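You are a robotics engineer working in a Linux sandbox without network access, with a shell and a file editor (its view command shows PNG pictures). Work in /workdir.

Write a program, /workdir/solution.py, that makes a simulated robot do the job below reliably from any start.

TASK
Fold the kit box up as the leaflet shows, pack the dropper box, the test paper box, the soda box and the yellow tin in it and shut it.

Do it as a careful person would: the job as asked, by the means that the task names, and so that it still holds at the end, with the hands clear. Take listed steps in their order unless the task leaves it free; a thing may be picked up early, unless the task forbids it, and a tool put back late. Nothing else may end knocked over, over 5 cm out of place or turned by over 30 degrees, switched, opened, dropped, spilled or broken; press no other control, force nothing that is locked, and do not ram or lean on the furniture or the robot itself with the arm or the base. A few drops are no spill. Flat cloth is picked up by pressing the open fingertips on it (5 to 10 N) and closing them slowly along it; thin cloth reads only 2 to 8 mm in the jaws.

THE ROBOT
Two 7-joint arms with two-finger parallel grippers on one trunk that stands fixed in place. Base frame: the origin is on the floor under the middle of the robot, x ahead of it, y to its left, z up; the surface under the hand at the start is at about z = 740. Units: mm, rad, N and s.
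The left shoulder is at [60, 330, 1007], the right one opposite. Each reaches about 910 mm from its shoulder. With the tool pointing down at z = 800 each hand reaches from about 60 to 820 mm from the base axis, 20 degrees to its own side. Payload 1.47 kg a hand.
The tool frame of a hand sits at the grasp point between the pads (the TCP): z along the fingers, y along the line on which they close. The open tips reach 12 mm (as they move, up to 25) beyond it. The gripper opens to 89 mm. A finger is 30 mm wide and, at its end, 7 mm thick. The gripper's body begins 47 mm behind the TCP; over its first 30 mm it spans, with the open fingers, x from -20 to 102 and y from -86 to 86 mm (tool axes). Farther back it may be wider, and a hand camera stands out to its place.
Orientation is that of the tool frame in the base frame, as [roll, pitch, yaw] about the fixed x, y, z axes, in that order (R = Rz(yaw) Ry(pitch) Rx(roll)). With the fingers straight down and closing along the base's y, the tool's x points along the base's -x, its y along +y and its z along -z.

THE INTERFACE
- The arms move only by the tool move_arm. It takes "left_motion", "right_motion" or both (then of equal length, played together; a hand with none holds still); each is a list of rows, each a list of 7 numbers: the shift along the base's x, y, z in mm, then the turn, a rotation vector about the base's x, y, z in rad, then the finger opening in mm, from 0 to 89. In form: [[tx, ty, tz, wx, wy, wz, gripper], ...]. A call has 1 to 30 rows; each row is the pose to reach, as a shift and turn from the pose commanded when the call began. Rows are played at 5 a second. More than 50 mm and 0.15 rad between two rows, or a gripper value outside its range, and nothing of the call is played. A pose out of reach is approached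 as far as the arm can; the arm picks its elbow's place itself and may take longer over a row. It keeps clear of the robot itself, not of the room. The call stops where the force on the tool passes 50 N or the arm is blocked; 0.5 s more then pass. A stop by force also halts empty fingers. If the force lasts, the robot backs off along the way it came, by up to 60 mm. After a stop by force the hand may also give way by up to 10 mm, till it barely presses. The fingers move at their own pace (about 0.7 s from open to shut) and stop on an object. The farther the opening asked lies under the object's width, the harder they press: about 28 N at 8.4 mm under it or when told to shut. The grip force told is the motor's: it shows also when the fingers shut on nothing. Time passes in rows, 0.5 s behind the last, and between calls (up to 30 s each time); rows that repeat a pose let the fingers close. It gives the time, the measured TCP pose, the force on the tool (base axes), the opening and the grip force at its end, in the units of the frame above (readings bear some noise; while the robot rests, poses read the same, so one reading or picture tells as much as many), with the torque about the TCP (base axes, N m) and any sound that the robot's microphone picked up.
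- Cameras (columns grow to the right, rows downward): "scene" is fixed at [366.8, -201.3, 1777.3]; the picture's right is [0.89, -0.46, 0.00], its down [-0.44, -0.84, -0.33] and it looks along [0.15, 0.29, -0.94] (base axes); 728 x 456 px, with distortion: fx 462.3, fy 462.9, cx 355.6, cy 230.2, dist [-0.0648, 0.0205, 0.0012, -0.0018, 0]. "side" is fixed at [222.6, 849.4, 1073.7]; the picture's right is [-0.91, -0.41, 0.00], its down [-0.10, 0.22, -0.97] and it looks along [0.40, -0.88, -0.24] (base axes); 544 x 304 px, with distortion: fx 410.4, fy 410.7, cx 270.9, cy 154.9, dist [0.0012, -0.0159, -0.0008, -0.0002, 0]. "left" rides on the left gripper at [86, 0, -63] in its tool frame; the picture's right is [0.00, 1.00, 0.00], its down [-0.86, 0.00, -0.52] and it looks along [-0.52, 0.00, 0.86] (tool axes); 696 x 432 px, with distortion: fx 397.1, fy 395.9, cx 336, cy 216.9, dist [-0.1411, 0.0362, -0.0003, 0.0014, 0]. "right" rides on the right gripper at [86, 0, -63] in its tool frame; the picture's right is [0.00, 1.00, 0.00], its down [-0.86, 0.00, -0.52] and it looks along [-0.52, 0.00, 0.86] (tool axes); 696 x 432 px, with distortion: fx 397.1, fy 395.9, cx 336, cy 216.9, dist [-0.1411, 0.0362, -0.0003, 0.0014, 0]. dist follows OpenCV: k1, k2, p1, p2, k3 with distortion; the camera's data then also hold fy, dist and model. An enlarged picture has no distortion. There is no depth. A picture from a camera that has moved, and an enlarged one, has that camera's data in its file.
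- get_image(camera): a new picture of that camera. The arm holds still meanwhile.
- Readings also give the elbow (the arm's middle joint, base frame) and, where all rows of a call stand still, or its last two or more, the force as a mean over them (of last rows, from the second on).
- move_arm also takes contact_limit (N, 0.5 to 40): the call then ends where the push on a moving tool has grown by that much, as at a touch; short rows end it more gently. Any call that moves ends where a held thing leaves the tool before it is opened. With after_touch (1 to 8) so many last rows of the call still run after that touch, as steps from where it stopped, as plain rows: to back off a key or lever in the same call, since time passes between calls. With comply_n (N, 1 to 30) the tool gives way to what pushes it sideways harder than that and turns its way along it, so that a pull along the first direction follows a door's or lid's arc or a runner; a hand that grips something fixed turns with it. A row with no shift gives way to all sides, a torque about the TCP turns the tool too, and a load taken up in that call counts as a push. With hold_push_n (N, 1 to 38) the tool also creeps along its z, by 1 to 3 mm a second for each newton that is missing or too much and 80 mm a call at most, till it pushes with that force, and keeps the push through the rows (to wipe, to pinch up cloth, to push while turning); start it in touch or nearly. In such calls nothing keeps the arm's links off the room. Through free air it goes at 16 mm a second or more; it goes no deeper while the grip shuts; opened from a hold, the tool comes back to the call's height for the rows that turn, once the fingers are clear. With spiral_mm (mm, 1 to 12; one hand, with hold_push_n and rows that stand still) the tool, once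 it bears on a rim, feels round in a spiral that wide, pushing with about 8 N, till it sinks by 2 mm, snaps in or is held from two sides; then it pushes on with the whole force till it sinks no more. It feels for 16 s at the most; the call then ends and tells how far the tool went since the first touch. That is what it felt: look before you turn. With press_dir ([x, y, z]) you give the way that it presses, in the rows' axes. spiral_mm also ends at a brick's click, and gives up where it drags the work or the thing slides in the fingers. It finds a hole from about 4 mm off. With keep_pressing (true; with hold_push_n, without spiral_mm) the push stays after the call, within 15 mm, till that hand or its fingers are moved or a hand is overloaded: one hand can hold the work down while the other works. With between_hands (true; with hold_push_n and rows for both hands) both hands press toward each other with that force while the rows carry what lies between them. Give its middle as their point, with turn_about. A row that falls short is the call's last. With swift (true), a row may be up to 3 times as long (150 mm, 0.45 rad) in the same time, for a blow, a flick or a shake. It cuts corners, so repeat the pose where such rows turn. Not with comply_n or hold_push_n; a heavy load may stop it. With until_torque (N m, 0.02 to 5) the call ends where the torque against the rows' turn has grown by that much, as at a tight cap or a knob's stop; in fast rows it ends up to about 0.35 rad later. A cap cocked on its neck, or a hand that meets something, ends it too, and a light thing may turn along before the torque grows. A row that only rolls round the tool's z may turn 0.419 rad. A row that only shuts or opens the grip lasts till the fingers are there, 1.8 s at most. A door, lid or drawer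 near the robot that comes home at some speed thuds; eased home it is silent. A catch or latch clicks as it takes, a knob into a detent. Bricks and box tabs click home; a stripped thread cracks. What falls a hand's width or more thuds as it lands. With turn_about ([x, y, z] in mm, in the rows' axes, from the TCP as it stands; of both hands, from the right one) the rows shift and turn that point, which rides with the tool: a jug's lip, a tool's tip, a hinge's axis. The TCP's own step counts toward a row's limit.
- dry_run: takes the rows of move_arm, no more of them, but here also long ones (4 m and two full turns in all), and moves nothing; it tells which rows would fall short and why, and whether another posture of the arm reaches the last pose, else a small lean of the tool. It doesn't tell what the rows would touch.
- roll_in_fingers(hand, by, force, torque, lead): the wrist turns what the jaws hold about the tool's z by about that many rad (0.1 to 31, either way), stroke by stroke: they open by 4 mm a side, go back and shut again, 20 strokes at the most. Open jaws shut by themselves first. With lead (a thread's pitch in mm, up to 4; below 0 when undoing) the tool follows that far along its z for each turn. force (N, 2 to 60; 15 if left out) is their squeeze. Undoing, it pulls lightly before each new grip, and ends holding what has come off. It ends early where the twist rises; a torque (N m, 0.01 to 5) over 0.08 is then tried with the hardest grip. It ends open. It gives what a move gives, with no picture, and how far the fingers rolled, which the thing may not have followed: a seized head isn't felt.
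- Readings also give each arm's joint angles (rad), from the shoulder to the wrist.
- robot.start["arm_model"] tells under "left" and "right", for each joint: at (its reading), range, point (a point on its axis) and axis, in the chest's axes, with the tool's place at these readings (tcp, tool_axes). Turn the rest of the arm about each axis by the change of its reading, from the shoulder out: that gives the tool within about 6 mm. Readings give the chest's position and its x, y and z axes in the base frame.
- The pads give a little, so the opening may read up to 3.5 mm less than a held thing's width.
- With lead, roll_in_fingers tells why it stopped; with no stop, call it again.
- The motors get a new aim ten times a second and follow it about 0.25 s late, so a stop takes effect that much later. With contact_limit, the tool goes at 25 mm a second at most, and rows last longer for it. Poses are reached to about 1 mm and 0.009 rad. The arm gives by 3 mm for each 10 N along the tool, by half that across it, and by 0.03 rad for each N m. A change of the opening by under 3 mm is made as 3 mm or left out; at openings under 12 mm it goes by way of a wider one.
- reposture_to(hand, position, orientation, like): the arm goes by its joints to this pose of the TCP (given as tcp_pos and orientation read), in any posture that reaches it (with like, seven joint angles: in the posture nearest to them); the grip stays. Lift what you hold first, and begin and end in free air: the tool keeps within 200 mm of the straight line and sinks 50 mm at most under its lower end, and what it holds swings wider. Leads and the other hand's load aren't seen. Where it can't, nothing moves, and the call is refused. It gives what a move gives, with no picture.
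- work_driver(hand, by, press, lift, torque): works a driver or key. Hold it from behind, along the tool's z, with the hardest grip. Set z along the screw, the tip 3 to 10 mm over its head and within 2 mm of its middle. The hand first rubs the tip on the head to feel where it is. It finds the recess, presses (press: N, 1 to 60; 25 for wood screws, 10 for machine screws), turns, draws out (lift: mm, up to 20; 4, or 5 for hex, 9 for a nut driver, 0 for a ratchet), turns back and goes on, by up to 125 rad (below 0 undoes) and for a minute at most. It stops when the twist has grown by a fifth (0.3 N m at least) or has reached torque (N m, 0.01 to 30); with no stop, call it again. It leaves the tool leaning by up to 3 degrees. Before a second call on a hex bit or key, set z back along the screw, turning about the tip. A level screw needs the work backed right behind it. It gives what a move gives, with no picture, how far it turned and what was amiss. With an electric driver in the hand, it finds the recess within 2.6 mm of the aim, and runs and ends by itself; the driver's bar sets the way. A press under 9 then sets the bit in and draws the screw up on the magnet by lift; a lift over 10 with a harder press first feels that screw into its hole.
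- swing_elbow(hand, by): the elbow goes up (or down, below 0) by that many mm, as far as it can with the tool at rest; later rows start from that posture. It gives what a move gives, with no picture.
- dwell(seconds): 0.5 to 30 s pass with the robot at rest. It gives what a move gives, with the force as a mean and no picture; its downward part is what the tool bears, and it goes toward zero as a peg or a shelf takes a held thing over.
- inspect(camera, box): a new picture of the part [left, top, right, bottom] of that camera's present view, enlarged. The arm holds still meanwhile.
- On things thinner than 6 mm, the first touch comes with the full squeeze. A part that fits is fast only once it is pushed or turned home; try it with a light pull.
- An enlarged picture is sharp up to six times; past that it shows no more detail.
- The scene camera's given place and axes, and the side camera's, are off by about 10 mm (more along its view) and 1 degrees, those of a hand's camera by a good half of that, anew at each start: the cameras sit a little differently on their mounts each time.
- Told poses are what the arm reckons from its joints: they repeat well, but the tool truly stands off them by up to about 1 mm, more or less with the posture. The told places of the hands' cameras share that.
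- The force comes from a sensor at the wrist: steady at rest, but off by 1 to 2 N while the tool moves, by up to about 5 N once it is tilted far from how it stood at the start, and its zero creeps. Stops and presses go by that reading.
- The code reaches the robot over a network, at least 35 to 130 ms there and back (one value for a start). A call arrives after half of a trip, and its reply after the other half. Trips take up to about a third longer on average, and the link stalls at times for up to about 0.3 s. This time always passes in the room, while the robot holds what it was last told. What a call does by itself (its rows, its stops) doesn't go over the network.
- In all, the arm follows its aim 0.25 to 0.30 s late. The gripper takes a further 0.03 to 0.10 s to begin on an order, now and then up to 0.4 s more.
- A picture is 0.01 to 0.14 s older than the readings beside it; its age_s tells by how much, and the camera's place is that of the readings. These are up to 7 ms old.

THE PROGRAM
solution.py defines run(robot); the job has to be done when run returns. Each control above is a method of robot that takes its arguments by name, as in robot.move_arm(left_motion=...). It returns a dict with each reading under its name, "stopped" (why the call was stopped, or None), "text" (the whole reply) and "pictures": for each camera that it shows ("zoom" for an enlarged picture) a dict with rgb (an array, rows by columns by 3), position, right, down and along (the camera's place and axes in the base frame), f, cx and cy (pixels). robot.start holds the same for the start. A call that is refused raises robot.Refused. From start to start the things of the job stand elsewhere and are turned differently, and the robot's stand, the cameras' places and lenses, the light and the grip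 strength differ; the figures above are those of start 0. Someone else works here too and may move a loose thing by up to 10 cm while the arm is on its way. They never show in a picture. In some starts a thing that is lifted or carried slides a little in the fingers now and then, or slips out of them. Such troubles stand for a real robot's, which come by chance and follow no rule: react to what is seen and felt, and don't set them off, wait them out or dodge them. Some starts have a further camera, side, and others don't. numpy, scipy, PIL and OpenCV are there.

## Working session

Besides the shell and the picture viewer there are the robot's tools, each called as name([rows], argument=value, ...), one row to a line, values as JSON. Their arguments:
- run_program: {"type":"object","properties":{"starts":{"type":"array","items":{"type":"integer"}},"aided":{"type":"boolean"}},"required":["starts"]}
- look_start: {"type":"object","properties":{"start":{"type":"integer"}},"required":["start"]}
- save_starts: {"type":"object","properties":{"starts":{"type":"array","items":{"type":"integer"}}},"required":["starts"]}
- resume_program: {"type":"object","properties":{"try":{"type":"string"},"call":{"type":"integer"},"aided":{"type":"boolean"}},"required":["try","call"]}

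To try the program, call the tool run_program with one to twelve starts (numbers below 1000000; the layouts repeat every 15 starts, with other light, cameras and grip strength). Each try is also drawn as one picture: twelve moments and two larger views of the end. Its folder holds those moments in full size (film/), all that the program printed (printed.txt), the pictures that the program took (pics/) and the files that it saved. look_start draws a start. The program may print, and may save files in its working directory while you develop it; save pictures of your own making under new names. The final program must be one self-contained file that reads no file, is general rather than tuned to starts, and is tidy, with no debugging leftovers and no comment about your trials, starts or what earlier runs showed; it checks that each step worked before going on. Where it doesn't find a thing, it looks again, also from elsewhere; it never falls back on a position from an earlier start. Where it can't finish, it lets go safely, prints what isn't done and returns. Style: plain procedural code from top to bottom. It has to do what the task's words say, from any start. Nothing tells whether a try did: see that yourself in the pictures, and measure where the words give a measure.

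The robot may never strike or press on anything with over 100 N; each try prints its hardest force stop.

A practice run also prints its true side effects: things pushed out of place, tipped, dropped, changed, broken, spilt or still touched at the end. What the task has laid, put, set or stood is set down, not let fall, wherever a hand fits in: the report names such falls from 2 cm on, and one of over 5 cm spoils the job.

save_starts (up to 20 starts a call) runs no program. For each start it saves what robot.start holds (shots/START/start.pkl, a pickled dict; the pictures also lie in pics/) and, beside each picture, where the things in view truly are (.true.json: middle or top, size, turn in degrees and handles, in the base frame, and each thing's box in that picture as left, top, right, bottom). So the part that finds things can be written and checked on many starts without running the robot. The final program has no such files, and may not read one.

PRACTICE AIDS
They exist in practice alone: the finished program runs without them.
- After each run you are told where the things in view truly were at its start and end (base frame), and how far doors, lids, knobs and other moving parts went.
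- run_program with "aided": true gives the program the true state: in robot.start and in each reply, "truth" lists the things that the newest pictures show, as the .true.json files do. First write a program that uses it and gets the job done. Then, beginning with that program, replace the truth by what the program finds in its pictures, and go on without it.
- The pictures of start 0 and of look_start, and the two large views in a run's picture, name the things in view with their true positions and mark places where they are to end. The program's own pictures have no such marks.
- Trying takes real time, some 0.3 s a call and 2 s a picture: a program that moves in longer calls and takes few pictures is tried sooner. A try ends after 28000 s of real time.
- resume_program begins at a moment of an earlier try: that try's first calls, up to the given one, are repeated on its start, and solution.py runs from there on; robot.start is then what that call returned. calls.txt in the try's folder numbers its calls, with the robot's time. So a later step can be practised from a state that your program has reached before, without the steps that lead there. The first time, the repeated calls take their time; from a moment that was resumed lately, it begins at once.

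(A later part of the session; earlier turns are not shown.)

```bash
cd /workdir/dev; cat pick.py sight.py shut.py
```

```text
# Handling the items

TWISTED = 0.9


def overreach(hand, xy, height, lean):
    """How far a place lies beyond the arm's reach, as a shift toward the shoulder."""
    back = shoulder(hand) - xy
    return unit(back) * max(np.linalg.norm(back) - np.sqrt(726 ** 2 - height ** 2) + 14 - 230 * lean @ unit(back), 0)


def rise(hand, height):
    up = height - tip(hand)[2]
    if up > 5:
        q = S['aim'][hand]
        move({hand: [shifted(hand, A(0, 0, min(up, 50))), shifted(hand, A(*overreach(hand, q[:2], height, q[4:6]), up))]})


def reaching(hand, xy, height, heading, opening, pitch=0):
    """An upright pose over a place, leaning toward the shoulder as far as it takes to get there."""
    lean = cs(heading) * pitch
    return tips_at(*xy, height, heading, lean + overreach(hand, xy, height, lean) / 230, opening)


def raised_rims(height=10):
    """The points on the rims of the box's panels that stand over a height, in the base frame."""
    places = placed(S['angle'])
    points = np.vstack([lifted(FACES[name][0], 1.5) @ places[name][0].T + places[name][1] for name in PANELS])
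    return in_base(points[points[:, 2] > height], S['pose'])


def headroom(path, opening, margin):
    """How high the fingertips have to stay for the hand to clear the box along rows of x, y and heading."""
    points, (c, s) = raised_rims(), cs(path[:, 2:])
    dx, dy = points[:, 0] - path[:, :1], points[:, 1] - path[:, 1:2]
    x, y, z = dx * c + dy * s, abs(dy * c - dx * s), points[:, 2] - TABLE + margin + 0 * dx
    jaw = opening / 2
    parts = [(-15, 15, jaw + 7, 0), (-15, 15, jaw + 14, 20), (-20, 20, jaw + 42, 45), (0, 102, 20, 62), (-52, 37, 50, 100)]
    if S['carrying']:
        parts.append((-35, 35, jaw, -S['carrying']['low']))
    return max((z - level)[(x > back - margin) & (x < front + margin) & (y < half + margin)].max(initial=0)
               for back, front, half, level in parts)


def travel(hand, xy, height, heading, opening, pitch=0):
    """Goes to a place, over everything on the way. A load is kept low, and goes round the raised lid where there is room."""
    start, heading = S['aim'][hand][[0, 1, 3]], wound(hand, heading)
    breadth = max(opening, width(hand))
    detours = [[(u, v, 0) for v in vs] for u in (125, 150, 175) for vs in ((55,), (350, 55))]
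    best = (np.inf,)
    for corners in [[]] + detours * bool(S['carrying'] and S['locked']):
        stops = [A(*place, heading) for place in [in_base(A(*corner), S['pose'])[:2] for corner in corners] + [xy]]
        path = np.vstack([np.linspace(a, b, 20) for a, b in zip([start] + stops, stops)])
        level = max(headroom(path, breadth, 18), height)
        room = np.minimum(read(S['from other'], path) - 30, read(S['from other'], path[:, :2] + 102 * cs(path[:, 2]).T) + 30)
        cost = level + 0.05 * np.linalg.norm(np.diff(path[:, :2], axis=0), axis=1).sum() + 5 * max(min(room[0], 0) - room.min(), 0)
        best = min(best, (cost, level, stops), key=lambda route: route[0])
    _, level, stops = best
    D.route(level, stops)
    rise(hand, level)
    level = max(level, min(tip(hand)[2], 240))
    poses = [(stop[:2], level) for stop in stops] + [(xy, max(height, headroom(stops[-1][None], breadth, 8)))]
    move({hand: [reaching(hand, place, z, heading, opening, pitch) for place, z in poses]}, step=36, rest=2)


def twist(hand):
    """How far the shoulder has wound toward its stop, as it does when the hand turns near it."""
    joints = S['reply'][hand + '_joint angles']
    return joints[0] - joints[1]


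def stand_by(hand):
    """Takes a hand out of the way and brings its elbow back on top."""
    place = A(540, 420 * SIDE[hand])
    if np.linalg.norm(S['aim'][hand][:2] - place) > 60 or tip(hand)[2] < 230:
        travel(hand, place, 250, 60 * SIDE[hand], 89)
    if twist(hand) > TWISTED:
        D.say('twisted', hand, np.array(S['reply'][hand + '_joint angles']))
        note(S['robot'].reposture_to(hand=hand, position=list(S['reply'][hand + '_tcp_pos']),
                                     orientation=list(S['reply'][hand + '_orientation']), like=[-0.2, 0, 0, 1.9, 0, 1.2, 0.8]))
        rebase(hand)
        D.say('untwisted', np.array(S['reply'][hand + '_joint angles']), S['reply']['stopped'], S['aim'][hand])


def grasp(name):
    """How awkward the best way to take an item is, and the hand and heading for it."""
    item = S['items'][name]
    hand = 'left' if item['xy'][1] > 0 else 'right'
    others = from_items(set(ITEMS) - {name})
    length, across, _ = item['size']
    best = (np.inf,)
    for heading in np.arange(0, 360, 15) if length == across else item['yaw'] + A(0, 180):
        x, y = cs(heading), cs(heading + 90)
        fingers = item['xy'] + A(*[x * a + y * b * (across / 2 + 13) for a in (-15, 0, 15) for b in (1, -1)])
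        lean = reaching(hand, item['xy'], 0, heading, 0)[4:6]
        cost = (8 * max(10 - read(others, fingers).min(), 0) + 3 * max(12 - read(S['from other'], fingers).min(), 0)
                + max(30 - read(S['from other'], item['xy'] + 100 * x), 0)
                + 6 * max(40 - abs(signed(heading - 180 + 22 * SIDE[hand])), 0)
                + 100 * abs(lean @ y) + 100 * max(lean @ x, 0) + 0.05 * abs(signed(heading))
                + sum(weight * max(headroom(A((*item['xy'], heading)), across + 16, margin) - margin - 6, 0)
                      for weight, margin in ((10, 10), (0.3, 22))))
        best = min(best, (cost, hand, heading))
    return best


def around(xy, radius):
    return xy[0] - radius, xy[0] + radius, xy[1] - radius, xy[1] + radius


def close_in(name):
    """Brings a hand over an item and makes sure of its pose from there."""
    for height, turn in ((80, 0), (190, 0), (110, 25), (80, 0), (190, 0), (110, -25), (80, 0)):
        _, hand, heading = grasp(name)
        stand_by('left' if hand == 'right' else 'right')
        if twist(hand) > TWISTED and tip(hand)[2] > 150:
            stand_by(hand)
        was = S['items'][name]['xy']
        travel(hand, was, height + 40 * (name in S['fallen']), heading + turn, 89)
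        item = sighting(look(hand), name, around(was, 190), 0.8)
        D.item(name, item, hand, heading)
        if item['score'] >= (SEEN if name in S['fallen'] else SURE):
            S['items'][name] = item
            if np.linalg.norm(item['xy'] - was) < 30 and grasp(name)[1] == hand:
                return
        elif height == 190:
            search(name)
    raise Trouble("the %s can't be made out" % name)


def on_floor(item):
    return within(PANELS['floor'][3], in_box(A(*item['xy'], TABLE), S['pose']))


def nudge(name):
    """Draws an item by its top toward free room, so that one that leans or stands on end comes to lie flat."""
    hand, xy = grasp(name)[1], S['items'][name]['xy']
    rise(hand, 190)
    move({hand: [view(*xy, 300, 0, -0.6)]}, rest=3)
    item = sighting(look(hand), name, around(xy, 120), 0.8)
    D.item(name, item, 'above', 0)
    if item['score'] < SEEN:
        raise Trouble("the %s can't be seen from above" % name)
    S['items'][name] = item
    others, upright = from_items(set(ITEMS) - {name}), item['size'][2] > 42

    def room(shift):
        outline = item_rim(item) + shift
        u, v, _ = in_box(lifted(outline, TABLE), S['pose']).T
        walls = 78 - np.maximum(abs(u), abs(v)) if on_floor(item) else np.maximum(abs(u) - 83, abs(v - 90) - 180) / 2.5
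        return min(walls.min(), read(others, outline).min() + 8, read(S['from rim'], outline).min(), 30) - 0.05 * np.hypot(*shift)
    shifts = product(item['yaw'] + (A(90, 270) if upright else np.arange(0, 360, 30)), (40,) if upright else (16, 28, 40))
    shift = max((far * cs(angle) for angle, far in shifts), key=room)
    away = min(item['xy'] - raised_rims(70)[:, :2], key=np.linalg.norm, default=A(999, 0))
    beside_lid = np.linalg.norm(away) < 75 and not on_floor(item)
    travel(hand, item['xy'], 100, np.degrees(np.arctan2(*away[::-1])) if beside_lid else grasp(name)[2], 0, 0.35 * beside_lid)
    felt = move({hand: [shifted(hand, A(0, 0, 12 - tip(hand)[2]))]}, step=3, contact_limit=3)
    D.say('nudge', felt, tip(hand), shift, item['size'])
    if felt:
        move({hand: [S['aim'][hand]] * 3 + [shifted(hand, A(*shift + 4 * unit(shift), 0))]}, step=3, rest=3, hold_push_n=4, press_dir=DOWN)
        item['xy'] = item['xy'] + shift
    item['score'] = 0
    rebase(hand)
    rise(hand, 120)


def take(name):
    """Grips an item across its narrow way. Tells whether it could; one that is askew or hemmed in is nudged instead."""
    cost, hand, heading = grasp(name)
    item = S['items'][name]
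    across, top = item['size'][1:]
    S['misses'] += 1
    if item['score'] < SURE or top > 42 or cost > 350 or S['misses'] == 3:
        S['misses'] = 0
        return nudge(name)
    lean = reaching(hand, item['xy'], 30, heading, 0)[4:6]
    floor = 3 * on_floor(item)
    low = max(top - 14, 3 + abs(lean @ cs(heading)) * 15 + abs(lean @ cs(heading + 90)) * (across / 2 + 12))
    pose = lambda z, opening: tips_at(*(item['xy'] + lean * (z - top / 2)), floor + z, heading, lean, opening)
    travel(hand, item['xy'], top + 60, heading, across + 16)
    move({hand: [pose(top + z, across + 16) for z in ((36,) if S['fallen'] else (30, 12))]}, step=20, rest=2)
    if move({hand: [pose(low, across + 16)]}, step=4, contact_limit=6):
        raise Trouble('a finger lands beside the %s too soon' % name)
    move({hand: [pose(low, across - 9)]}, rest=3)
    D.say('grip', name, width(hand), low, lean, cost)
    if not -5 < width(hand) - across < 2.5:
        raise Trouble('the %s is not in the jaws' % name)
    S['misses'] = 0
    S['carrying'] = dict(name=name, hand=hand, heading=heading, pitch=lean @ cs(heading), low=low, width=width(hand))
    return True


def put(xy, yaw, floor):
    """Carries the held item to a place, feels it down on a floor and lets go. Where that is barred, it takes the item back."""
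    grip, item = S['carrying'], S['items'][S['carrying']['name']]
    hand, heading, opening = grip['hand'], signed(2 * yaw) / 2, S['aim'][grip['hand']][6]

    def pose(z, along=0):
        return reaching(hand, xy + cs(heading) * (along + grip['pitch'] * (z - 10)), floor + z, heading, opening, grip['pitch'])
    move({hand: [shifted(hand, A(0, 0, 20))]}, step=10)
    travel(hand, xy, 50, heading, opening, grip['pitch'])
    for along in (0, 4, -4):
        if width(hand) < grip['width'] - 4:
            raise Trouble('the %s has slipped out' % grip['name'])
        move({hand: [pose(grip['low'] + 30, along)]}, step=20, rest=2)
        touched = move({hand: [pose(grip['low'] - 4, along)]}, step=2.5, contact_limit=4)
        D.say('put', grip['name'], touched, tip(hand), grip['low'], width(hand))
        if tip(hand)[2] < floor + grip['low'] + 14:
            break
    if tip(hand)[2] > floor + grip['low'] + 24 and np.any(xy != item['xy']):
        return put(item['xy'], grip['heading'], 3 * on_floor(item))
    move({hand: [shifted(hand, 0, grip['width'] + 10)]}, rest=3)
    S['carrying'] = None
    item.update(xy=xy, yaw=heading, score=0)
    rise(hand, 100)


def parking(name, swept):
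    """The nearest free place for an item, and its yaw there."""
    item, grip = S['items'][name], S['carrying']
    others = from_items(set(ITEMS) - {name})
    spots = grid(AREA, 2 * CELL, 0)[..., :2].reshape(-1, 2)
    best = (np.inf,)
    for yaw in (0, 45, 88, 135):
        outline = spots[:, None] + rim(footprint(item['size'], yaw), 10)[0]
        lack = lambda chart, wanted: np.maximum(wanted - read(chart, outline).min(1), 0)
        cost = (30 * lack(swept, CLEAR + 6) + 30 * lack(S['from rim'], 6) + 2 * lack(S['from other'], 35) + 6 * lack(others, 28)
                + 3 * np.maximum(np.linalg.norm(spots - shoulder(grip['hand']), axis=1) - 700, 0)
                + 0.3 * np.linalg.norm(spots - item['xy'], axis=1) + 0.1 * abs(signed(2 * yaw) / 2 - signed(grip['heading'])))
        best = min(best, (cost.min(), *spots[cost.argmin()], yaw))
    D.say('park', name, best)
    return A(*best[1:3]), best[3]


def make_room(goal):
    """Sets aside the items that lie where the blank has to pass. Tells whether the way was already free."""
    swept = from_blank(*np.linspace(S['pose'], goal, 6))
    blocking = [name for name, item in S['items'].items() if read(swept, item_rim(item)).min() < CLEAR - 5]
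    if blocking:
        name = min(blocking, key=grasp)
        close_in(name)
        if take(name):
            put(*parking(name, swept), 0)
    return not blocking


# Watching the box

def from_end(role, v):
    hand = S[role]
    height = 130 + 130 * (role == 'L' and S['angle']['back wall'] > 10)
    rise(hand, height - 35)
    move({hand: [at(0, v, height, np.sign(v) * 90)]}, rest=3)
    return look(hand)


def from_above(v, height):
    rise(S['F'], height - 130)
    move({S['F']: [view(*in_base(A(0, v, 0), S['pose'])[:2], height, 0, -0.6)]}, rest=3)
    return look(S['F'])


def check(pictures, *names, ranges=RANGES):
    """Notes the box's pose and the angles of its panels."""
    D.before()
    score, pose, angles = fit_box(pictures, names, ranges)
    S['lost'] = score < 220 * len(pictures)
    if not S['lost']:
        S['pose'] = pose
        S['angle'].update({name: angles[name] for name in names})
    D.seen(pictures, names, score)
    if S['lost']:
        raise Trouble('the box is not seen where it was')


def find_box():
    """Seeks the box all round its last place."""
    pictures, last, fits = overview(*VIEWS[0]), S['pose'], []
    for shift in product(range(-100, 101, 50), range(-100, 101, 50), (-18, 0, 18)):
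        S['pose'] = last + shift
        fits.append(best_pose(pictures, 4, S['pose'], S['angle'], 5, 5))
    S['pose'] = max(fits, key=lambda fit: fit[0])[1]
    try:
        check(pictures)
    finally:
        S['pose'] = last if S['lost'] else S['pose']


# Packing and shutting

SLOTS = {'dropper box': (-25, 35), 'yellow tin': (44.5, 35), 'test paper box': (-33, -22), 'soda box': (35, -22)}


def inside(name):
    """Whether an item was last seen on the box's floor, clear of where the wings and the flap go."""
    item = S['items'][name]
    u, v, _ = in_box(lifted(item_rim(item), TABLE), S['pose']).T
    return item['score'] >= SURE and item['size'][2] < 42 and abs(u).max() < 73 and -66 < v.min() and v.max() < 82


def packed(name):
    """Whether an item lies inside and leaves room for those that are still to come."""
    outline = in_box(lifted(item_rim(S['items'][name]), TABLE), S['pose'])[:, :2]
    return inside(name) and not any((abs(outline - SLOTS[other]) < A(*ITEMS[other][0][:2]) / 2 + (-2, 8)).all(1).any()
                                    for other in SLOTS if not inside(other))


def look_inside():
    """Looks straight down into the box and notes its pose and what lies in it."""
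    stand_by(S['L'])
    picture = from_above(0, 290)
    check([picture], 'back wall', ranges={'back wall': range(24, 44, 2)})
    for name in ITEMS:
        item = sighting(picture, name, around(S['pose'], 110), 0.8)
        if item['score'] >= SURE:
            S['items'][name] = item
            D.item(name, item, 'top', 0)
        elif item['score'] < SEEN and inside(name):
            S['items'][name]['score'] = 0


def pack():
    """Puts the next item into its slot. Tells whether all lie in the box."""
    look_inside()
    for name in sorted(SLOTS, key=lambda name: name not in S['fallen']):
        if not packed(name):
            close_in(name)
        if not packed(name):
            if take(name):
                put(in_base(A(*SLOTS[name], 0), S['pose'])[:2], S['pose'][2], 3)
            return False
    return True


def against(v, z):
    """The shut hand, leaning toward the lid's end, with the front corner of its tip at a place."""
    return at(0, *(A(v, z) + 15 * unit((1, -0.7))), 90, (0, 0.7))


def behind_lid(a, r=185):
    c, s = cs(a)
    return against(86.5 + r * c + 1.5 * s, 1.5 + r * s - 1.5 * c)


def lid_point(b, along, out):
    c, s = cs(b)
    return A(86.5 - along * s + out * c, 49.8 + along * c + out * s)


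def on_lid(b, r, out=0):
    return at(0, *lid_point(b, r, 1.5 + out + 15 * abs(cs(b - 55)[1])), 90, (0, 0.7))


def on_corner(b, x, y, out=0):
    """The open hand with one fingertip on the lid and the other at x, y from the lid's front edge."""
    rear, front = lid_point(b, 120, 1.5 + out), lid_point(b, 162.6 + x, y + out)
    d = rear - front
    return at(0, *(rear + front) / 2, 0, (0, -d[1] / d[0]), np.linalg.norm(d))


def likeness(pictures, b):
    """How well two views agree on the lid's print if the lid stands at an angle."""
    u, along = np.mgrid[-60:60, 20:152]
    points = in_base(np.dstack([u, *lid_point(b, along, 1.5)]), S['pose'])
    lights = [np.log(np.nan_to_num(sample(picture, project(picture, points))[..., 1]) + 12) for picture in pictures]
    first, second = (cv2.GaussianBlur(light, (0, 0), 1.2) - cv2.GaussianBlur(light, (0, 0), 4) for light in lights)
    return (first * second).sum() / (np.linalg.norm(first) * np.linalg.norm(second) + 1e-9)


def lid_angle():
    """How far the lid has swung from the flat blank; 180 degrees is shut."""
    if S['angle']['lid'] > 0:
        pictures = [from_above(v, 400) for v in (50, -120)]
        match, b = max((likeness(pictures, b), b) for b in np.arange(50, 100, 0.5))
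        D.say('print', match, b); D.pair(pictures)
        if match > 0.6:
            S['angle'].update({'back wall': 88, 'lid': b + 2})
            if b < 87:
                check(pictures)
        else:
            S['angle'].update({'back wall': 50, 'lid': 46})
            check(pictures, 'back wall', 'lid', ranges={'back wall': range(30, 92, 6), 'lid': range(0, 64, 2)})
    return S['angle']['back wall'] + S['angle']['lid']


def shut():
    """One hand swings the lid over and backs the box; the other tucks the flap in and presses the lid home."""
    front, rear = S['F'], S['L']
    swung = lid_angle()
    if swung >= 177:
        return True
    if swung < 125:
        hold('front wall')
        S['angle']['lid'] = 46
        move({rear: [at(0, 330, 250, 90, (0, 0.7)), behind_lid(24, 250)]})
        move({rear: [behind_lid(a) for a in np.linspace(24, 88, 8)]
              + [on_lid(b, r) for b, r in ((0, 122), (12, 106), (24, 90), (36, 76), (46, 70))]}, step=14, rest=1)
        D.show('46')
        release(8)
        move({front: [at(0, v, z, 0, (0, -0.7)) for v, z in ((-150, 70), (-170, 150))]}, step=25)
    else:
        move({rear: [at(0, 200, 220, 90, (0, 0.7)), on_lid(30, 70, 25), on_lid(46, 70)]}, step=25)
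    move({rear: [on_lid(b, 70) for b in (52, 58, 63, 68)]}, step=6, rest=1)
    D.show('68')
    move({front: [on_corner(68, 26, -16, out) + np.r_[way(0, v), np.zeros(4)] for out, v in ((40, -40), (22, -8), (8, 0))]}, step=25)
    move({front: [on_corner(70, 26, -16)]}, step=4, rest=1)
    move({rear: [on_lid(68, 55, 18), against(104, 80), against(104, 36)]}, step=20)
    move({rear: [against(88.5, 36)]}, step=4, rest=1)
    D.show('backed')
    move({front: [on_corner(70, *p) for p in ((12, -20), (3, -22), (-7, -21))]}, step=2, rest=2)
    D.show('tucked')
    move({front: [on_corner(b, -7, -21) for b in (73, 76, 80)]}, step=4, rest=1)
    move({front: [on_corner(80, 10, -17), on_corner(80, 28, -12)]}, step=3, rest=2)
    D.show('open')
    move({front: [on_corner(b, 28, -12) for b in (84, 88, 92)]}, step=4, rest=2)
    D.log('home', front, rear)
    D.show('home')
    wait(10)
    move({front: [on_corner(92, 28, -12, 90)]}, step=10, rest=1)
    move({rear: [against(130, 50), against(170, 150)]}, step=10)
    S['angle']['flap'] = 88
    wait(10)
    D.show('left'); D.snap('shut%d' % D.n)


def let_go():
    """Ends whatever the hands were doing and lifts them clear."""
    release()
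    for hand in SIDE:
        rebase(hand)
        if S['carrying'] and S['carrying']['hand'] == hand:
            grip, S['carrying'] = S['carrying'], None
            S['items'][grip['name']].update(xy=S['aim'][hand][:2].copy(), score=0)
            S['fallen'].add(grip['name'])
            if width(hand) > grip['width'] - 4:
                move({hand: [shifted(hand, A(0, 0, -tip(hand)[2]))]}, step=4, contact_limit=5)
        move({hand: [shifted(hand, 0, max(S['aim'][hand][6], min(width(hand) + 12, 89)))]}, rest=3)
        rise(hand, 130)


def clear_away():
    let_go()
    for hand in SIDE:
        stand_by(hand)


def persist(what, step, *details, rounds=8):
    """Repeats a step, which looks before it acts, until it sees that it is done."""
    if D.skip(what, details): return
    troubled = False
    for _ in range(rounds):
        try:
            if troubled:
                let_go()
            troubled = False
            for role in 'FL':
                if twist(S[role]) > TWISTED + 0.3 and not (S['holding'] and HOLDS[S['holding']][0] == role):
                    stand_by(S[role])
            if S['lost'] and step is not arrange:
                find_box()
            if step(*details):
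                return
        except (Trouble, S['robot'].Refused) as trouble:
            print('%s: %s' % (what, trouble))
            troubled = True
    raise Unfinished(what + ' did not work')


def run(robot):
    begin(robot)
    D.start()
    try:
        survey()
        S['goal'] = work_place()
        persist('bringing the blank into reach', arrange, rounds=14)
        for s in (1, -1):
            persist('folding a side', fold_panel, ('side', s), 141, 8, 70)
        for name in ('back ear', 'front ear'):
            for s in (-1, 1):
                persist('folding a ' + name, fold_ear, (name, s))
        persist('raising the front wall', raise_front)
        persist('locking the front wall', lock_front)
        for s in (1, -1):
            persist('folding a wing', fold_panel, ('wing', s), 155, 6, 84)
        persist('folding the flap', fold_panel, 'flap', 163, 6, 60)
        persist('raising the back wall', raise_back)
        release()
        persist('packing', pack, rounds=16)
        persist('shutting the lid', shut, rounds=4)
        print('The kit box is folded, packed and shut.')
    except (Unfinished, Trouble, robot.Refused) as reason:
        print('Not done: %s.' % reason)
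    for _ in range(3):
        try:
            clear_away()
            break
        except (Trouble, robot.Refused) as trouble:
            print('clearing the hands: %s' % trouble)
    D.end()
```

```bash
cd /workdir/dev; cat fold.py dbg2.py
```

```text
# Folding

# Where a hand holds the box down: the hand, v, the height there, heading, lean, push.
HOLDS = {'floor rear': ('L', 35, 3, 90, 0.5, 27), 'floor front': ('F', -35, 3, -90, -0.5, 27),
         'lid': ('F', 175, 3, -90, -0.5, 27), 'front wall': ('F', -77, 49, 0, -0.7, 22)}
GAP = 52


def feel_down(hand, depth, limit=2.5):
    return move({hand: [shifted(hand, A(0, 0, -depth))]}, step=1.5, contact_limit=limit)


def press(paths, push, **options):
    move(paths, hold_push_n=push, keep_pressing=True, press_dir=DOWN, **options)


def release(height=HIGH):
    """Ends the hold the way the arm has given, so that the card isn't drawn along."""
    if S['holding']:
        role, *_, push = HOLDS[S['holding']]
        hand, S['holding'] = S[role], None
        given = (measured(hand) - S['aim'][hand])[:2]
        move({hand: [shifted(hand, A(*given, 0.75 * push + up)) for up in (0, min(height, 20))]}, step=7, rest=2)
        rebase(hand)
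        rise(hand, height)


def hold(spot):
    """Holds the box down. The arm gives outward as it presses, so it is drawn in by as much."""
    if S['holding'] == spot:
        return
    release()
    role, v, z, heading, lean, push = HOLDS[spot]
    hand = S[role]
    check([from_end('L', 270) if role == 'F' else from_end('F', -150)])
    move({hand: [at(0, v, height, heading, (0, lean)) for height in (130, z + 15)]}, rest=1)
    if not feel_down(hand, 16) or abs(tip(hand)[2] - z - 6) > 5:
        raise Trouble('the %s is not where it should be' % spot)
    S['holding'] = spot
    inward = 0.16 * push * unit(shoulder(hand) - S['aim'][hand][:2])
    for share in (0.5, 1):
        press({hand: [shifted(hand, A(*inward, 0))]}, share * push, step=1.5, rest=2)
    D.log('hold ' + spot, hand)


def brace(d, amount=4):
    """Shifts the holding hand until it pulls the card along d with so many newtons. Over 10 N the card slides."""
    role, *_, push = HOLDS[S['holding']]
    shift = way(*(force(S[role])[:2] + amount * d) / 1.3)
    press({S[role]: [shifted(S[role], shift)]}, push, step=2.5, rest=3)
    D.log('braced', S[role])


def steer(spot):
    """Slides the held box back where a spot of it has crept from its place. Tells whether it had to."""
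    lack = frame(S['pose'])[:2] @ (in_base(spot, S['goal']) - in_base(spot, S['pose']))
    if -5 < lack[0] < 8 and abs(lack[1]) < 20:
        return False
    brace(unit(lack), 10 + 1.3 * min(np.linalg.norm(lack), 50))
    S['pose'] = S['pose'] + way(*unit(lack) * min(np.linalg.norm(lack), 50))
    brace(np.zeros(2))
    return True


def drag(goal):
    """Slides the flat blank under the fingertips of both hands. It lags behind them, so they go farther."""
    pose, spots, paths = S['pose'], {}, {}
    for role, heading, choices in (('F', -60, (-165, -110, -50)), ('L', 60, (315, 270, 220, 170))):
        choices = [A(u, v, 0) for v in choices for u in (0, 40)]
        spot = next((p for p in choices if read(S['from rim'], in_base(p, pose)) > 30), choices[-1])
        spots[S[role]] = spot
        paths[S[role]] = [at(*spot[:2], z, heading, (0, heading / 300)) for z in (150, 16)]
    move(paths, rest=1)
    for hand in spots:
        if not feel_down(hand, 18):
            raise Trouble('the blank is not felt')
    press({hand: [S['aim'][hand]] for hand in spots}, 7, rest=3)
    for hand, spot in spots.items():
        shift = 1.2 * (in_base(spot, goal) - in_base(spot, pose))
        paths[hand] = [shifted(hand, shift + 4 * unit(shift) - (2, 0, 0))]
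        paths[hand][0][3] += goal[2] - pose[2]
    press(paths, 7, step=8, rest=2)
    move({hand: [shifted(hand, A(0, 0, 60))] for hand in spots}, step=15, rest=2)
    for hand in spots:
        rebase(hand)


def arrange():
    """Sets aside what lies in the blank's way, slides the blank to its goal and holds it there."""
    release()
    take_stock()
    goal = A(*S['goal'][:2], S['pose'][2] + signed(S['goal'][2] - S['pose'][2]))
    D.say('arrange', S['pose'], goal)
    if make_room(goal):
        if (abs(goal - S['pose']) > (6, 8, 2)).any():
            return drag(goal)
        hold('floor rear')
        check([from_end('F', -150)])
        return (abs(goal - S['pose']) < (15, 15, 4)).all()


def finger(hinge, d, s, z, heading):
    """The open hand, tilted outward, with the pad's edge of its outer finger s out from a hinge."""
    c, n = cs(11 if d[0] < 0 else 6)
    return at(*(hinge + d * (s - GAP / 2 * c)), z + GAP / 2 * n, heading, d * n / c, GAP)


def finger_place(hand, hinge, d):
    return A((tip(hand)[:2] - hinge) @ d, tip(hand)[2]) + GAP / 2 * cs(-11 if d[0] < 0 else -6)


def lift_edge(hand, hinge, d, length, heading, push):
    """Pushes the pad against a flat panel's edge and takes it up. Gives the hinge as felt, and the finger's lowest level."""
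    pose = lambda s, z: finger(hinge, d, s, z, heading)
    move({hand: [pose(length + 6, HIGH), pose(length + 6, 7)]}, rest=2)
    feel_down(hand, 10, 2)
    low = finger_place(hand, hinge, d)[1]
    if low > 2.6:
        raise Trouble('the finger lands on something beside the card')
    sink = 0.7 + 2.2 * max(d[0], 0)
    move({hand: [pose(length + 6, low - 0.7), pose(length + 1, low - 0.7), pose(length - 6, low - sink)]}, step=3, rest=1)
    for arc, slope in (((0, 0, 0), 0), ((8, 20, 32), 12), ((40, 48), 36)):
        path = [pose(length * c - 6, low + length * s - sink + 0.7 * (s > 0)) for c, s in cs(arc).T]
        move({hand: path}, rest=1, hold_push_n=push, keep_pressing=True, press_dir=(-way(*d * cs(slope)[0], cs(slope)[1])).tolist())
        if slope == 0:
            felt = finger_place(hand, hinge, d)[0] - length
        D.lift(arc[-1], low, finger_place(hand, hinge, d), force(hand))
    move({hand: [shifted(hand, way(*-d * 0.33, 0.12) * length)]}, step=3, rest=2)
    D.log('further', hand)
    move({hand: [shifted(hand, way(*d * 55))]}, step=12, rest=1)
    rebase(hand)
    D.show('lifted')
    return hinge + d * np.clip(felt, -3, 3), low


def fold_over(hand, hinge, d, length, heading, start, end, push):
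    """Gets a finger behind a panel, raising it first if it lies flat, and folds it to an angle. Gives the hinge."""
    def behind(a, out=0, up=0):
        c, s = cs(a)
        if a < 90:
            return finger(hinge, d, length * c + 1.5 * s - np.interp(a, (40, 80), (4, 0)) + out, max(length * s - 12, low + 0.5) + up, heading)
        return finger(hinge, d, (length - 10) * c + 1.5 * s, 1.5 + (length - 10) * s - 1.5 * c, heading)
    low, first = 2.5, max(start - 25, 14)
    if start < 12:
        hinge, low = lift_edge(hand, hinge, d, length, heading, push)
    move({hand: [behind(first, 14, 27 if start < 12 else 80), behind(first, 14, 6), behind(first, 14)]}, step=15, rest=1)
    move({hand: [behind(a) for a in np.linspace(first, end, 14)]}, step=6, rest=1)
    rebase(hand)
    move({hand: [behind(end)]}, step=3, rest=2)
    D.log('over', hand)
    return hinge


def fold_panel(name, end, seconds, enough):
    """Folds a side, a wing or the flap so far past upright that it springs back to about upright."""
    _, hinge, d, outline = PANELS[name]
    length = ((outline - hinge[:2]) @ d[:2]).max()
    role, spot, v = ('F', 'floor rear', -35) if name[0] == 'side' else ('L', 'lid', 245)
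    hand, hinge, d = S[role], A(hinge[0], v) if d[0] else hinge[:2], d[:2]
    heading = np.sign(v) * 90 * abs(d[0])
    hold(spot)
    check([from_end(role, -150 if role == 'F' else 290)], name)
    if S['angle'][name] >= enough:
        return True
    if d[0] and steer(A(*hinge, 0)):
        check([from_end(role, -150 if role == 'F' else 290)])
    brace(d, 4 if d[0] < 0 else 6)
    hinge = fold_over(hand, hinge, d, length, heading, S['angle'][name], end, 8 if d[0] < 0 else 13)
    wait(seconds)
    path = (-4, length - 10), (10, length - 10), (28, length + 12), (28, HIGH)
    move({hand: [finger(hinge, d, s, z, heading) for s, z in path]}, step=14, rest=1)
    rebase(hand)
    S['angle'][name] = 80


def fold_ear(name):
    role, spot, end = ('F', 'floor rear', -1) if name[0] == 'front ear' else ('L', 'floor front', 1)
    hand = S[role]

    def pose(a, z=10, out=0):
        c, s = cs(a)
        u, v = 81.5 - 32 * s + 1.5 * c + np.clip(30 * c, -7, 7) + out, 98 + 32 * c + 1.5 * s
        return at(name[1] * u, end * v, z, 90 * end, (0, 0.2 * end))
    hold(spot)
    check([from_end(role, 150 * end)], name)
    if S['angle'][name] >= 70:
        return True
    move({hand: [pose(0, HIGH, 36), pose(0, 22, 36), pose(0, 10, 28)]})
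    move({hand: [pose(a) for a in np.linspace(0, 152, 12)]}, step=8, rest=2)
    wait(6)
    move({hand: [pose(a) for a in np.linspace(152, 60, 5)] + [pose(60, HIGH)]}, step=20)
    S['angle'][name] = 85


def raise_front():
    """Stands the inner wall up, pinches it and draws the front wall up by it."""
    hand, hinge, d = S['F'], A(0, -138.3), A(0, -1)
    hold('floor rear')
    check([from_end('F', -170), from_above(-95, 270)], 'front wall', 'wall top')
    if S['angle']['front wall'] >= 25:
        return True
    brace(d, 2)
    hinge = fold_over(hand, hinge, d, 48.2, 0, 2 * S['angle']['wall top'], 90, 8)
    pose = lambda v, z, opening: at(0, hinge[1] + v, z, 0, opening=opening)
    move({hand: [pose(20, 30, 44), pose(10, 22, 24), pose(0, 20, 6), pose(0, 20, 0)]}, step=4, rest=2)
    D.log('pinch', hand)
    if 1.5 < width(hand) < 6:
        arc = [pose(51.7 * (1 - c), 20 + 47 * s, 0) for c, s in cs(np.linspace(0, 88, 9)).T]
        move({hand: arc + arc[-1:] * 4 + arc[:4:-1]}, step=6, rest=1)
        S['angle'].update({'front wall': 41, 'wall top': 18})
        release()
    move({hand: [shifted(hand, 0, 70)]}, rest=2)
    move({hand: [shifted(hand, A(0, 0, 60))]}, rest=2)
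    rebase(hand)


def lock_front():
    """Rolls the inner wall over the ears, pinches it to the front wall and presses its tabs into the slots."""
    hand = S['F']

    def inner(v, z, opening=52, tilt=10):
        c, s = cs(tilt)
        return at(0, v - opening / 2 * c, z - opening / 2 * s, 0, (0, -s / c), opening)
    check([from_end('F', -170), from_above(-95, 270)], 'front wall', 'wall top')
    if S['angle']['front wall'] >= 80:
        if S['clicks'] < 2:
            hold('front wall')
            wait(2)
            release()
        S['angle'].update(LOCKED)
        S['locked'] = S['clicks'] >= 2
        return S['locked']
    hold('floor rear')
    S['clicks'] = 0
    if S['angle']['wall top'] < 30:
        move({hand: [inner(-170, 130), inner(-165, 64)]})
        move({hand: [inner(*p) for p in ((-125, 68), (-95, 80, 64), (-72, 77, 76), (-61, 64, 76), (-56, 52, 76))]}, step=7, rest=1)
        D.show('rolled')
        move({hand: [inner(-55, 50, opening) for opening in np.linspace(70, 34, 10)]}, rest=2)
    else:
        move({hand: [inner(-110, 150, 60, 42), inner(-105, 72, 60, 42)]})
        move({hand: [inner(*p) for p in ((-75, 80, 60, 42), (-48, 82, 60, 42), (-53, 62, 42, 28), (-55, 50, 34))]}, step=5, turn=4, rest=2)
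    D.show('backed')
    move({hand: [inner(-55, 38, 34, 6), inner(-54, 26, 35, 0), inner(-57, 16, 36, -10)]}, step=4, turn=3, rest=1)
    D.log('down', hand); D.show('down')
    for p in ((-64.5, 12, 28.5, -10), (-71, 15.5, 20, -5), (-76, 18, 13, 0), (-82.5, 19, 0, 4)):
        move({hand: [inner(*p)]}, step=2, rest=2)
        D.log('closing', hand); D.show('closing')
    for _ in range(4):
        if width(hand) < 12.5:
            break
        move({hand: [at(0, -82, 15, 0, (0, 0.17), width(hand) + 4)] * 3 + [at(0, -82, 15, 0, (0, 0.17))]}, turn=4, rest=3)
        move({hand: [at(0, -82, 18, 0, (0, -0.1))]}, turn=3, rest=3)
        D.log('wiggle', hand); D.show('wiggle')
    move({hand: [at(0, -83, 12, 0)]}, step=2, rest=2)
    D.log('seat', hand)
    move({hand: [at(0, -83, 22, 0, opening=60)]}, rest=3)
    S['angle'].update(LOCKED)


def raise_back():
    """Pinches the flap and lifts the lid by it until the back wall stands."""
    hand = S['L']

    def pose(a, opening, out=0):
        c, s = cs(a)
        n, t = cs(np.interp(a, (50, 100), (0, 22)))
        return at(0, 86.5 + 211 * c - (20 + out) * t, 1.5 + 211 * s + (20 + out) * n, 0, (-0.5 * t, -t / n), opening)
    hold('front wall')
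    check([from_end('L', 290)], 'back wall')
    start = S['angle']['back wall']
    if start >= 26:
        return True
    move({hand: [pose(start, 60, 70), pose(start, 60), pose(start, 0)]}, step=25, rest=3)
    D.log('flap', hand)
    if 1.5 < width(hand) < 6:
        move({hand: [pose(a, 0) for a in np.linspace(start, 100, 16)]}, step=20, rest=5)
        D.log('up', hand)
        D.show('up')
        wait(6)
        move({hand: [pose(a, 0) for a in np.linspace(100, 40, 10)]}, step=20, rest=1)
        start = 40
        S['angle'].update({'back wall': 40, 'flap': 50})
    move({hand: [pose(start, 80), pose(start, 80), pose(start, 80, 70)]}, step=15, rest=1)


# ---------------- development aids ----------------
import time, pickle, zlib, base64, builtins
def print(*a,loud=True):
    with open('log.txt','a') as f: builtins.print(*a,file=f)
    if loud or OPT.get('v',1)>0: builtins.print(*a)
np.set_printoptions(precision=1, suppress=True, linewidth=200)
SHORT={'right side':'sR','left side':'sL','right front ear':'fR','left front ear':'fL','right back ear':'bR','left back ear':'bL','front wall':'FW','wall top':'WT','inner wall':'IW','back wall':'BW','lid':'LID','lid flap':'FL','right lid wing':'wR','left lid wing':'wL'}
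def true_name(n):
    if isinstance(n,str): return 'kit box '+{'flap':'lid flap'}.get(n,n)
    return 'kit box %s %s'%('right' if n[1]*S['mirror']>0 else 'left',{'wing':'lid wing'}.get(n[0],n[0]))
def brief(n): return n[:7] if isinstance(n,str) else n[0][:7]+'-+'[n[1]>0]
class Proxy:
    def __init__(s,r): s.r=r; s.start=r.start; s.Refused=r.Refused
    def __getattr__(s,k):
        def f(**kw):
            r=getattr(s.r,k)(**kw); D.n+=1; D.note(r); return r
        return f
class D:
    n=0; T={}; when={}; data=[]; said=set(); stepno=0; lifts=[]; last={}; errs=[]
    def note(r):
        for t in (r.get('truth') or []): D.T[t['name']]=t; D.when[t['name']]=D.n
        for l in re.findall('heard:.*',r.get('text') or ''): print('   #%d'%D.n,l[:80],loud='click' not in l)
    def start():
        S['robot']=Proxy(S['robot']); D.note(S['robot'].start); D.aided='truth' in S['robot'].start or bool(OPT.get('aided'))
        if OPT.get('state'):
            st=pickle.loads(zlib.decompress(base64.b64decode(OPT['state']))); D.until=st.pop('stepno'); D.n=st.pop('n'); D.T=st.pop('T'); S.update(st); S.setdefault('fallen',set()); S.setdefault('misses',0); S.setdefault('locked',D.until>10)
        else: D.until=0; S['cams']=[c for c in ('scene','side') if c in S['robot'].start['pictures']]
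    def skip(what,details):
        D.stepno+=1
        if D.stepno<D.until: return True
        if D.stepno>OPT.get('stop',99): raise Unfinished('stopped for practice')
        st={k:v for k,v in S.items() if k not in('robot','reply')}; st['reply']={k:v for k,v in S['reply'].items() if k!='pictures'}
        pickle.dump(dict(st,stepno=D.stepno,n=D.n,T=D.T),open('state_%d.pkl'%D.stepno,'wb'))
        print('== %d #%d t=%.0f'%(D.stepno,D.n,S['reply']['time']),what,*[d for d in details[:1] if d is not None and str(d) not in what],loud=False)
        D.what=what
    def say(*a):
        print('  ',*[round(float(x),2) if isinstance(x,(float,np.floating)) else np.array(x) if isinstance(x,tuple) else x for x in a],loud=False)
    def trace(paths,options):
        r=S['reply']
        if S['holding']:
            f=np.linalg.norm(force(S[HOLDS[S['holding']][0]]))
            if f>36 or OPT.get('holder'): D.say('#%d holder'%D.n,force(S[HOLDS[S['holding']][0]]),tip(S[HOLDS[S['holding']][0]]))
        if r['stopped'] and 'changed by as much' not in r['stopped']: 
            print('   #%d stopped:'%D.n,r['stopped'][:90],*['%s%s F%s'%(h[0],tip(h),force(h)) for h in SIDE])
            if 'held thing' not in r['stopped']: D.snap('stop%d'%D.n)
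        if not r['stopped'] and 'hold_push_n' not in options:
            for h in paths:
                e=np.linalg.norm(measured(h)[:3]-S['aim'][h][:3])
                D.errs.append((D.n,h,e,np.linalg.norm(force(h)),measured(h)[:3]-S['aim'][h][:3]))
    def short(h,gap,stop):
        if not stop and gap>12: D.say('#%d SHORT'%D.n,h,gap,force(h),np.array(S['reply'][h+'_joint angles']))
    def pair(pictures): pickle.dump(dict(pictures=[{k:v for k,v in p.items() if k!='soft'} for p in pictures],pose=S['pose'],mount=S['mount'],mirror=S['mirror']),open('pair%d.pkl'%D.n,'wb'))
    def snap(name,X=None,size=330):
        X=in_base(A(0,20,50),S['pose']) if X is None else X
        for c in S['cams']:
            P=S['robot'].get_image(camera=c)['pictures'][c]; H,W=P['rgb'].shape[:2]
            d=X-P['position']; z=d@P['along']; u=P['f']*(d@P['right'])/z+P['cx']; v=P['f']*(d@P['down'])/z+P['cy']
            hh=min(size/2*P['f']/z,H/2); ww=hh*W/H; u=np.clip(u,ww,W-ww); v=np.clip(v,hh,H-hh)
            Z=S['robot'].inspect(camera=c,box=[int(b) for b in (u-ww,v-hh,u+ww,v+hh)])['pictures']['zoom']
            cv2.imwrite('%s_%s.png'%(name,c),np.asarray(Z['rgb'])[...,::-1])
    def route(level,stops):
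        if S['carrying']: D.say('route %.0f'%level,*[in_box(A(*s[:2],TABLE),S['pose'])[:2].round() for s in stops])
    def quit(): return OPT.get('quit')
    def chart(chart):
        cv2.imwrite('chart.png',np.uint8(np.dstack([chart*100+128,np.clip(S['from other']*3,0,255),np.clip(S['from rim']*3,0,255)])[::-1,::-1]))
    def item(name,item,hand,heading):
        t=D.T.get(name); e=''
        if t and 'xy' in item: e='err %s %.0f'%(item['xy']-t['centre'][:2],signed(2*(item['yaw']-t['yaw']))/2)
        D.say('see',name,hand,round(heading),item['score'],item.get('xy'),e)
    def fresh():
        if not D.aided: return
        for c in S['cams']: S['robot'].get_image(camera=c)
    def angles(age=3): return {n:D.T[true_name(n)]['now'] for n in PANELS if n!='floor' and true_name(n) in D.T and D.when.get(true_name(n),-99)>=D.n-age}
    def truth():
        T={k:t for k,t in D.T.items() if D.when.get(k,-99)>=D.n-3}
        if 'kit box' not in T: return None
        a=lambda n: abs(T.get('kit box '+n,{}).get('now',9))
        loc={'right side':(81.5,0),'left side':(-81.5,0),'front wall':(0,-86.6),'back wall':(0,86.5)}
        if a('back wall')<3:
            loc['lid']=(0,134.8)
            if a('lid')<3: loc.update({'lid flap':(0,297.4),'left lid wing':(-77,216.2),'right lid wing':(77,216.2)})
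        if a('front wall')<3: loc['wall top']=(0,-134.8)
        P=[(0,0)]; Q=[T['kit box']['centre'][:2]]
        for n,p in loc.items():
            if 'kit box '+n in T: P.append(p); Q.append(T['kit box '+n]['pivot'][:2])
        P=np.array(P)@[1,1j]; Q=np.array(Q)@[1,1j]
        z=np.sum((Q-Q.mean())*np.conj(P-P.mean()))+4000*np.exp(1j*np.radians(T['kit box']['yaw'])); z/=abs(z); o=Q.mean()-z*P.mean()
        return A(o.real,o.imag,S['pose'][2]+signed(np.degrees(np.angle(z))-S['pose'][2]))
    def changes():
        a=D.angles(); out=' '.join('%s=%d'%(brief(n),v) for n,v in a.items() if abs(v-D.last.get(n,0))>2); D.last.update({n:v for n,v in a.items() if abs(v-D.last.get(n,0))>2}); return out
    def before(): D.was=S['pose'].copy(),dict(S['angle']); D.t0=time.process_time()
    def seen(pictures,names,score):
        t=time.process_time()-D.t0; D.fresh(); pose=D.truth(); a=D.angles(); strip=lambda p:{k:v for k,v in p.items() if k not in('soft',1,2,4,8)}
        D.data.append(dict(n=D.n,what=D.what,picture=strip(pictures[0]),more=[strip(p) for p in pictures[1:]],role=pictures[0]['hand'][0],names=names,true=pose,angles=a,pose=D.was[0],guess=D.was[1],mount=S['mount'],white=S['white'],mirror=S['mirror'],holding=S['holding'],locked=S['locked']))
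        m=dict(a); m.pop('wall top',0); m.pop('inner wall',0)
        if 'wall top' in a and 'inner wall' in a: m['wall top']=(a['wall top']+a['inner wall'])/2
        D.say('#%d'%D.n,S['pose'],'sc%d %.0fs'%(score,t),*['%s=%.0f'%(brief(n),S['angle'][n]) for n in names],*(['| err',S['pose']-pose,D.changes()] if pose is not None else []))
        if pose is not None and (abs((S['pose']-pose)*(1,1,2.5)).max()>4 or any(abs(S['angle'][n]-m[n])>14 for n in names if n in m)):
            print('   #%d MISREAD'%D.n,S['pose']-pose,*['%s=%.0f/%.0f'%(brief(n),S['angle'][n],m.get(n,-99)) for n in names])
            if OPT.get('cheat'): S['pose']=pose; S['angle'].update(m)
    def show(tag):
        if D.aided: D.fresh(); D.say('#%d'%D.n,tag,D.truth(),D.changes())
    def log(tag,*hs):
        D.say(tag,*['%s%s F%s w%.1f'%(h[0],tip(h),force(h),width(h)) for h in hs])
    def lift(a,table,place,f):
        D.lifts.append('%s'%place)
        if a==48: D.say('lift %.1f'%table,*D.lifts,f); D.lifts=[]
    def end():
        D.show('end'); pickle.dump(D.data,open('looks.pkl','wb')); pickle.dump(D.errs,open('errs.pkl','wb'))
```

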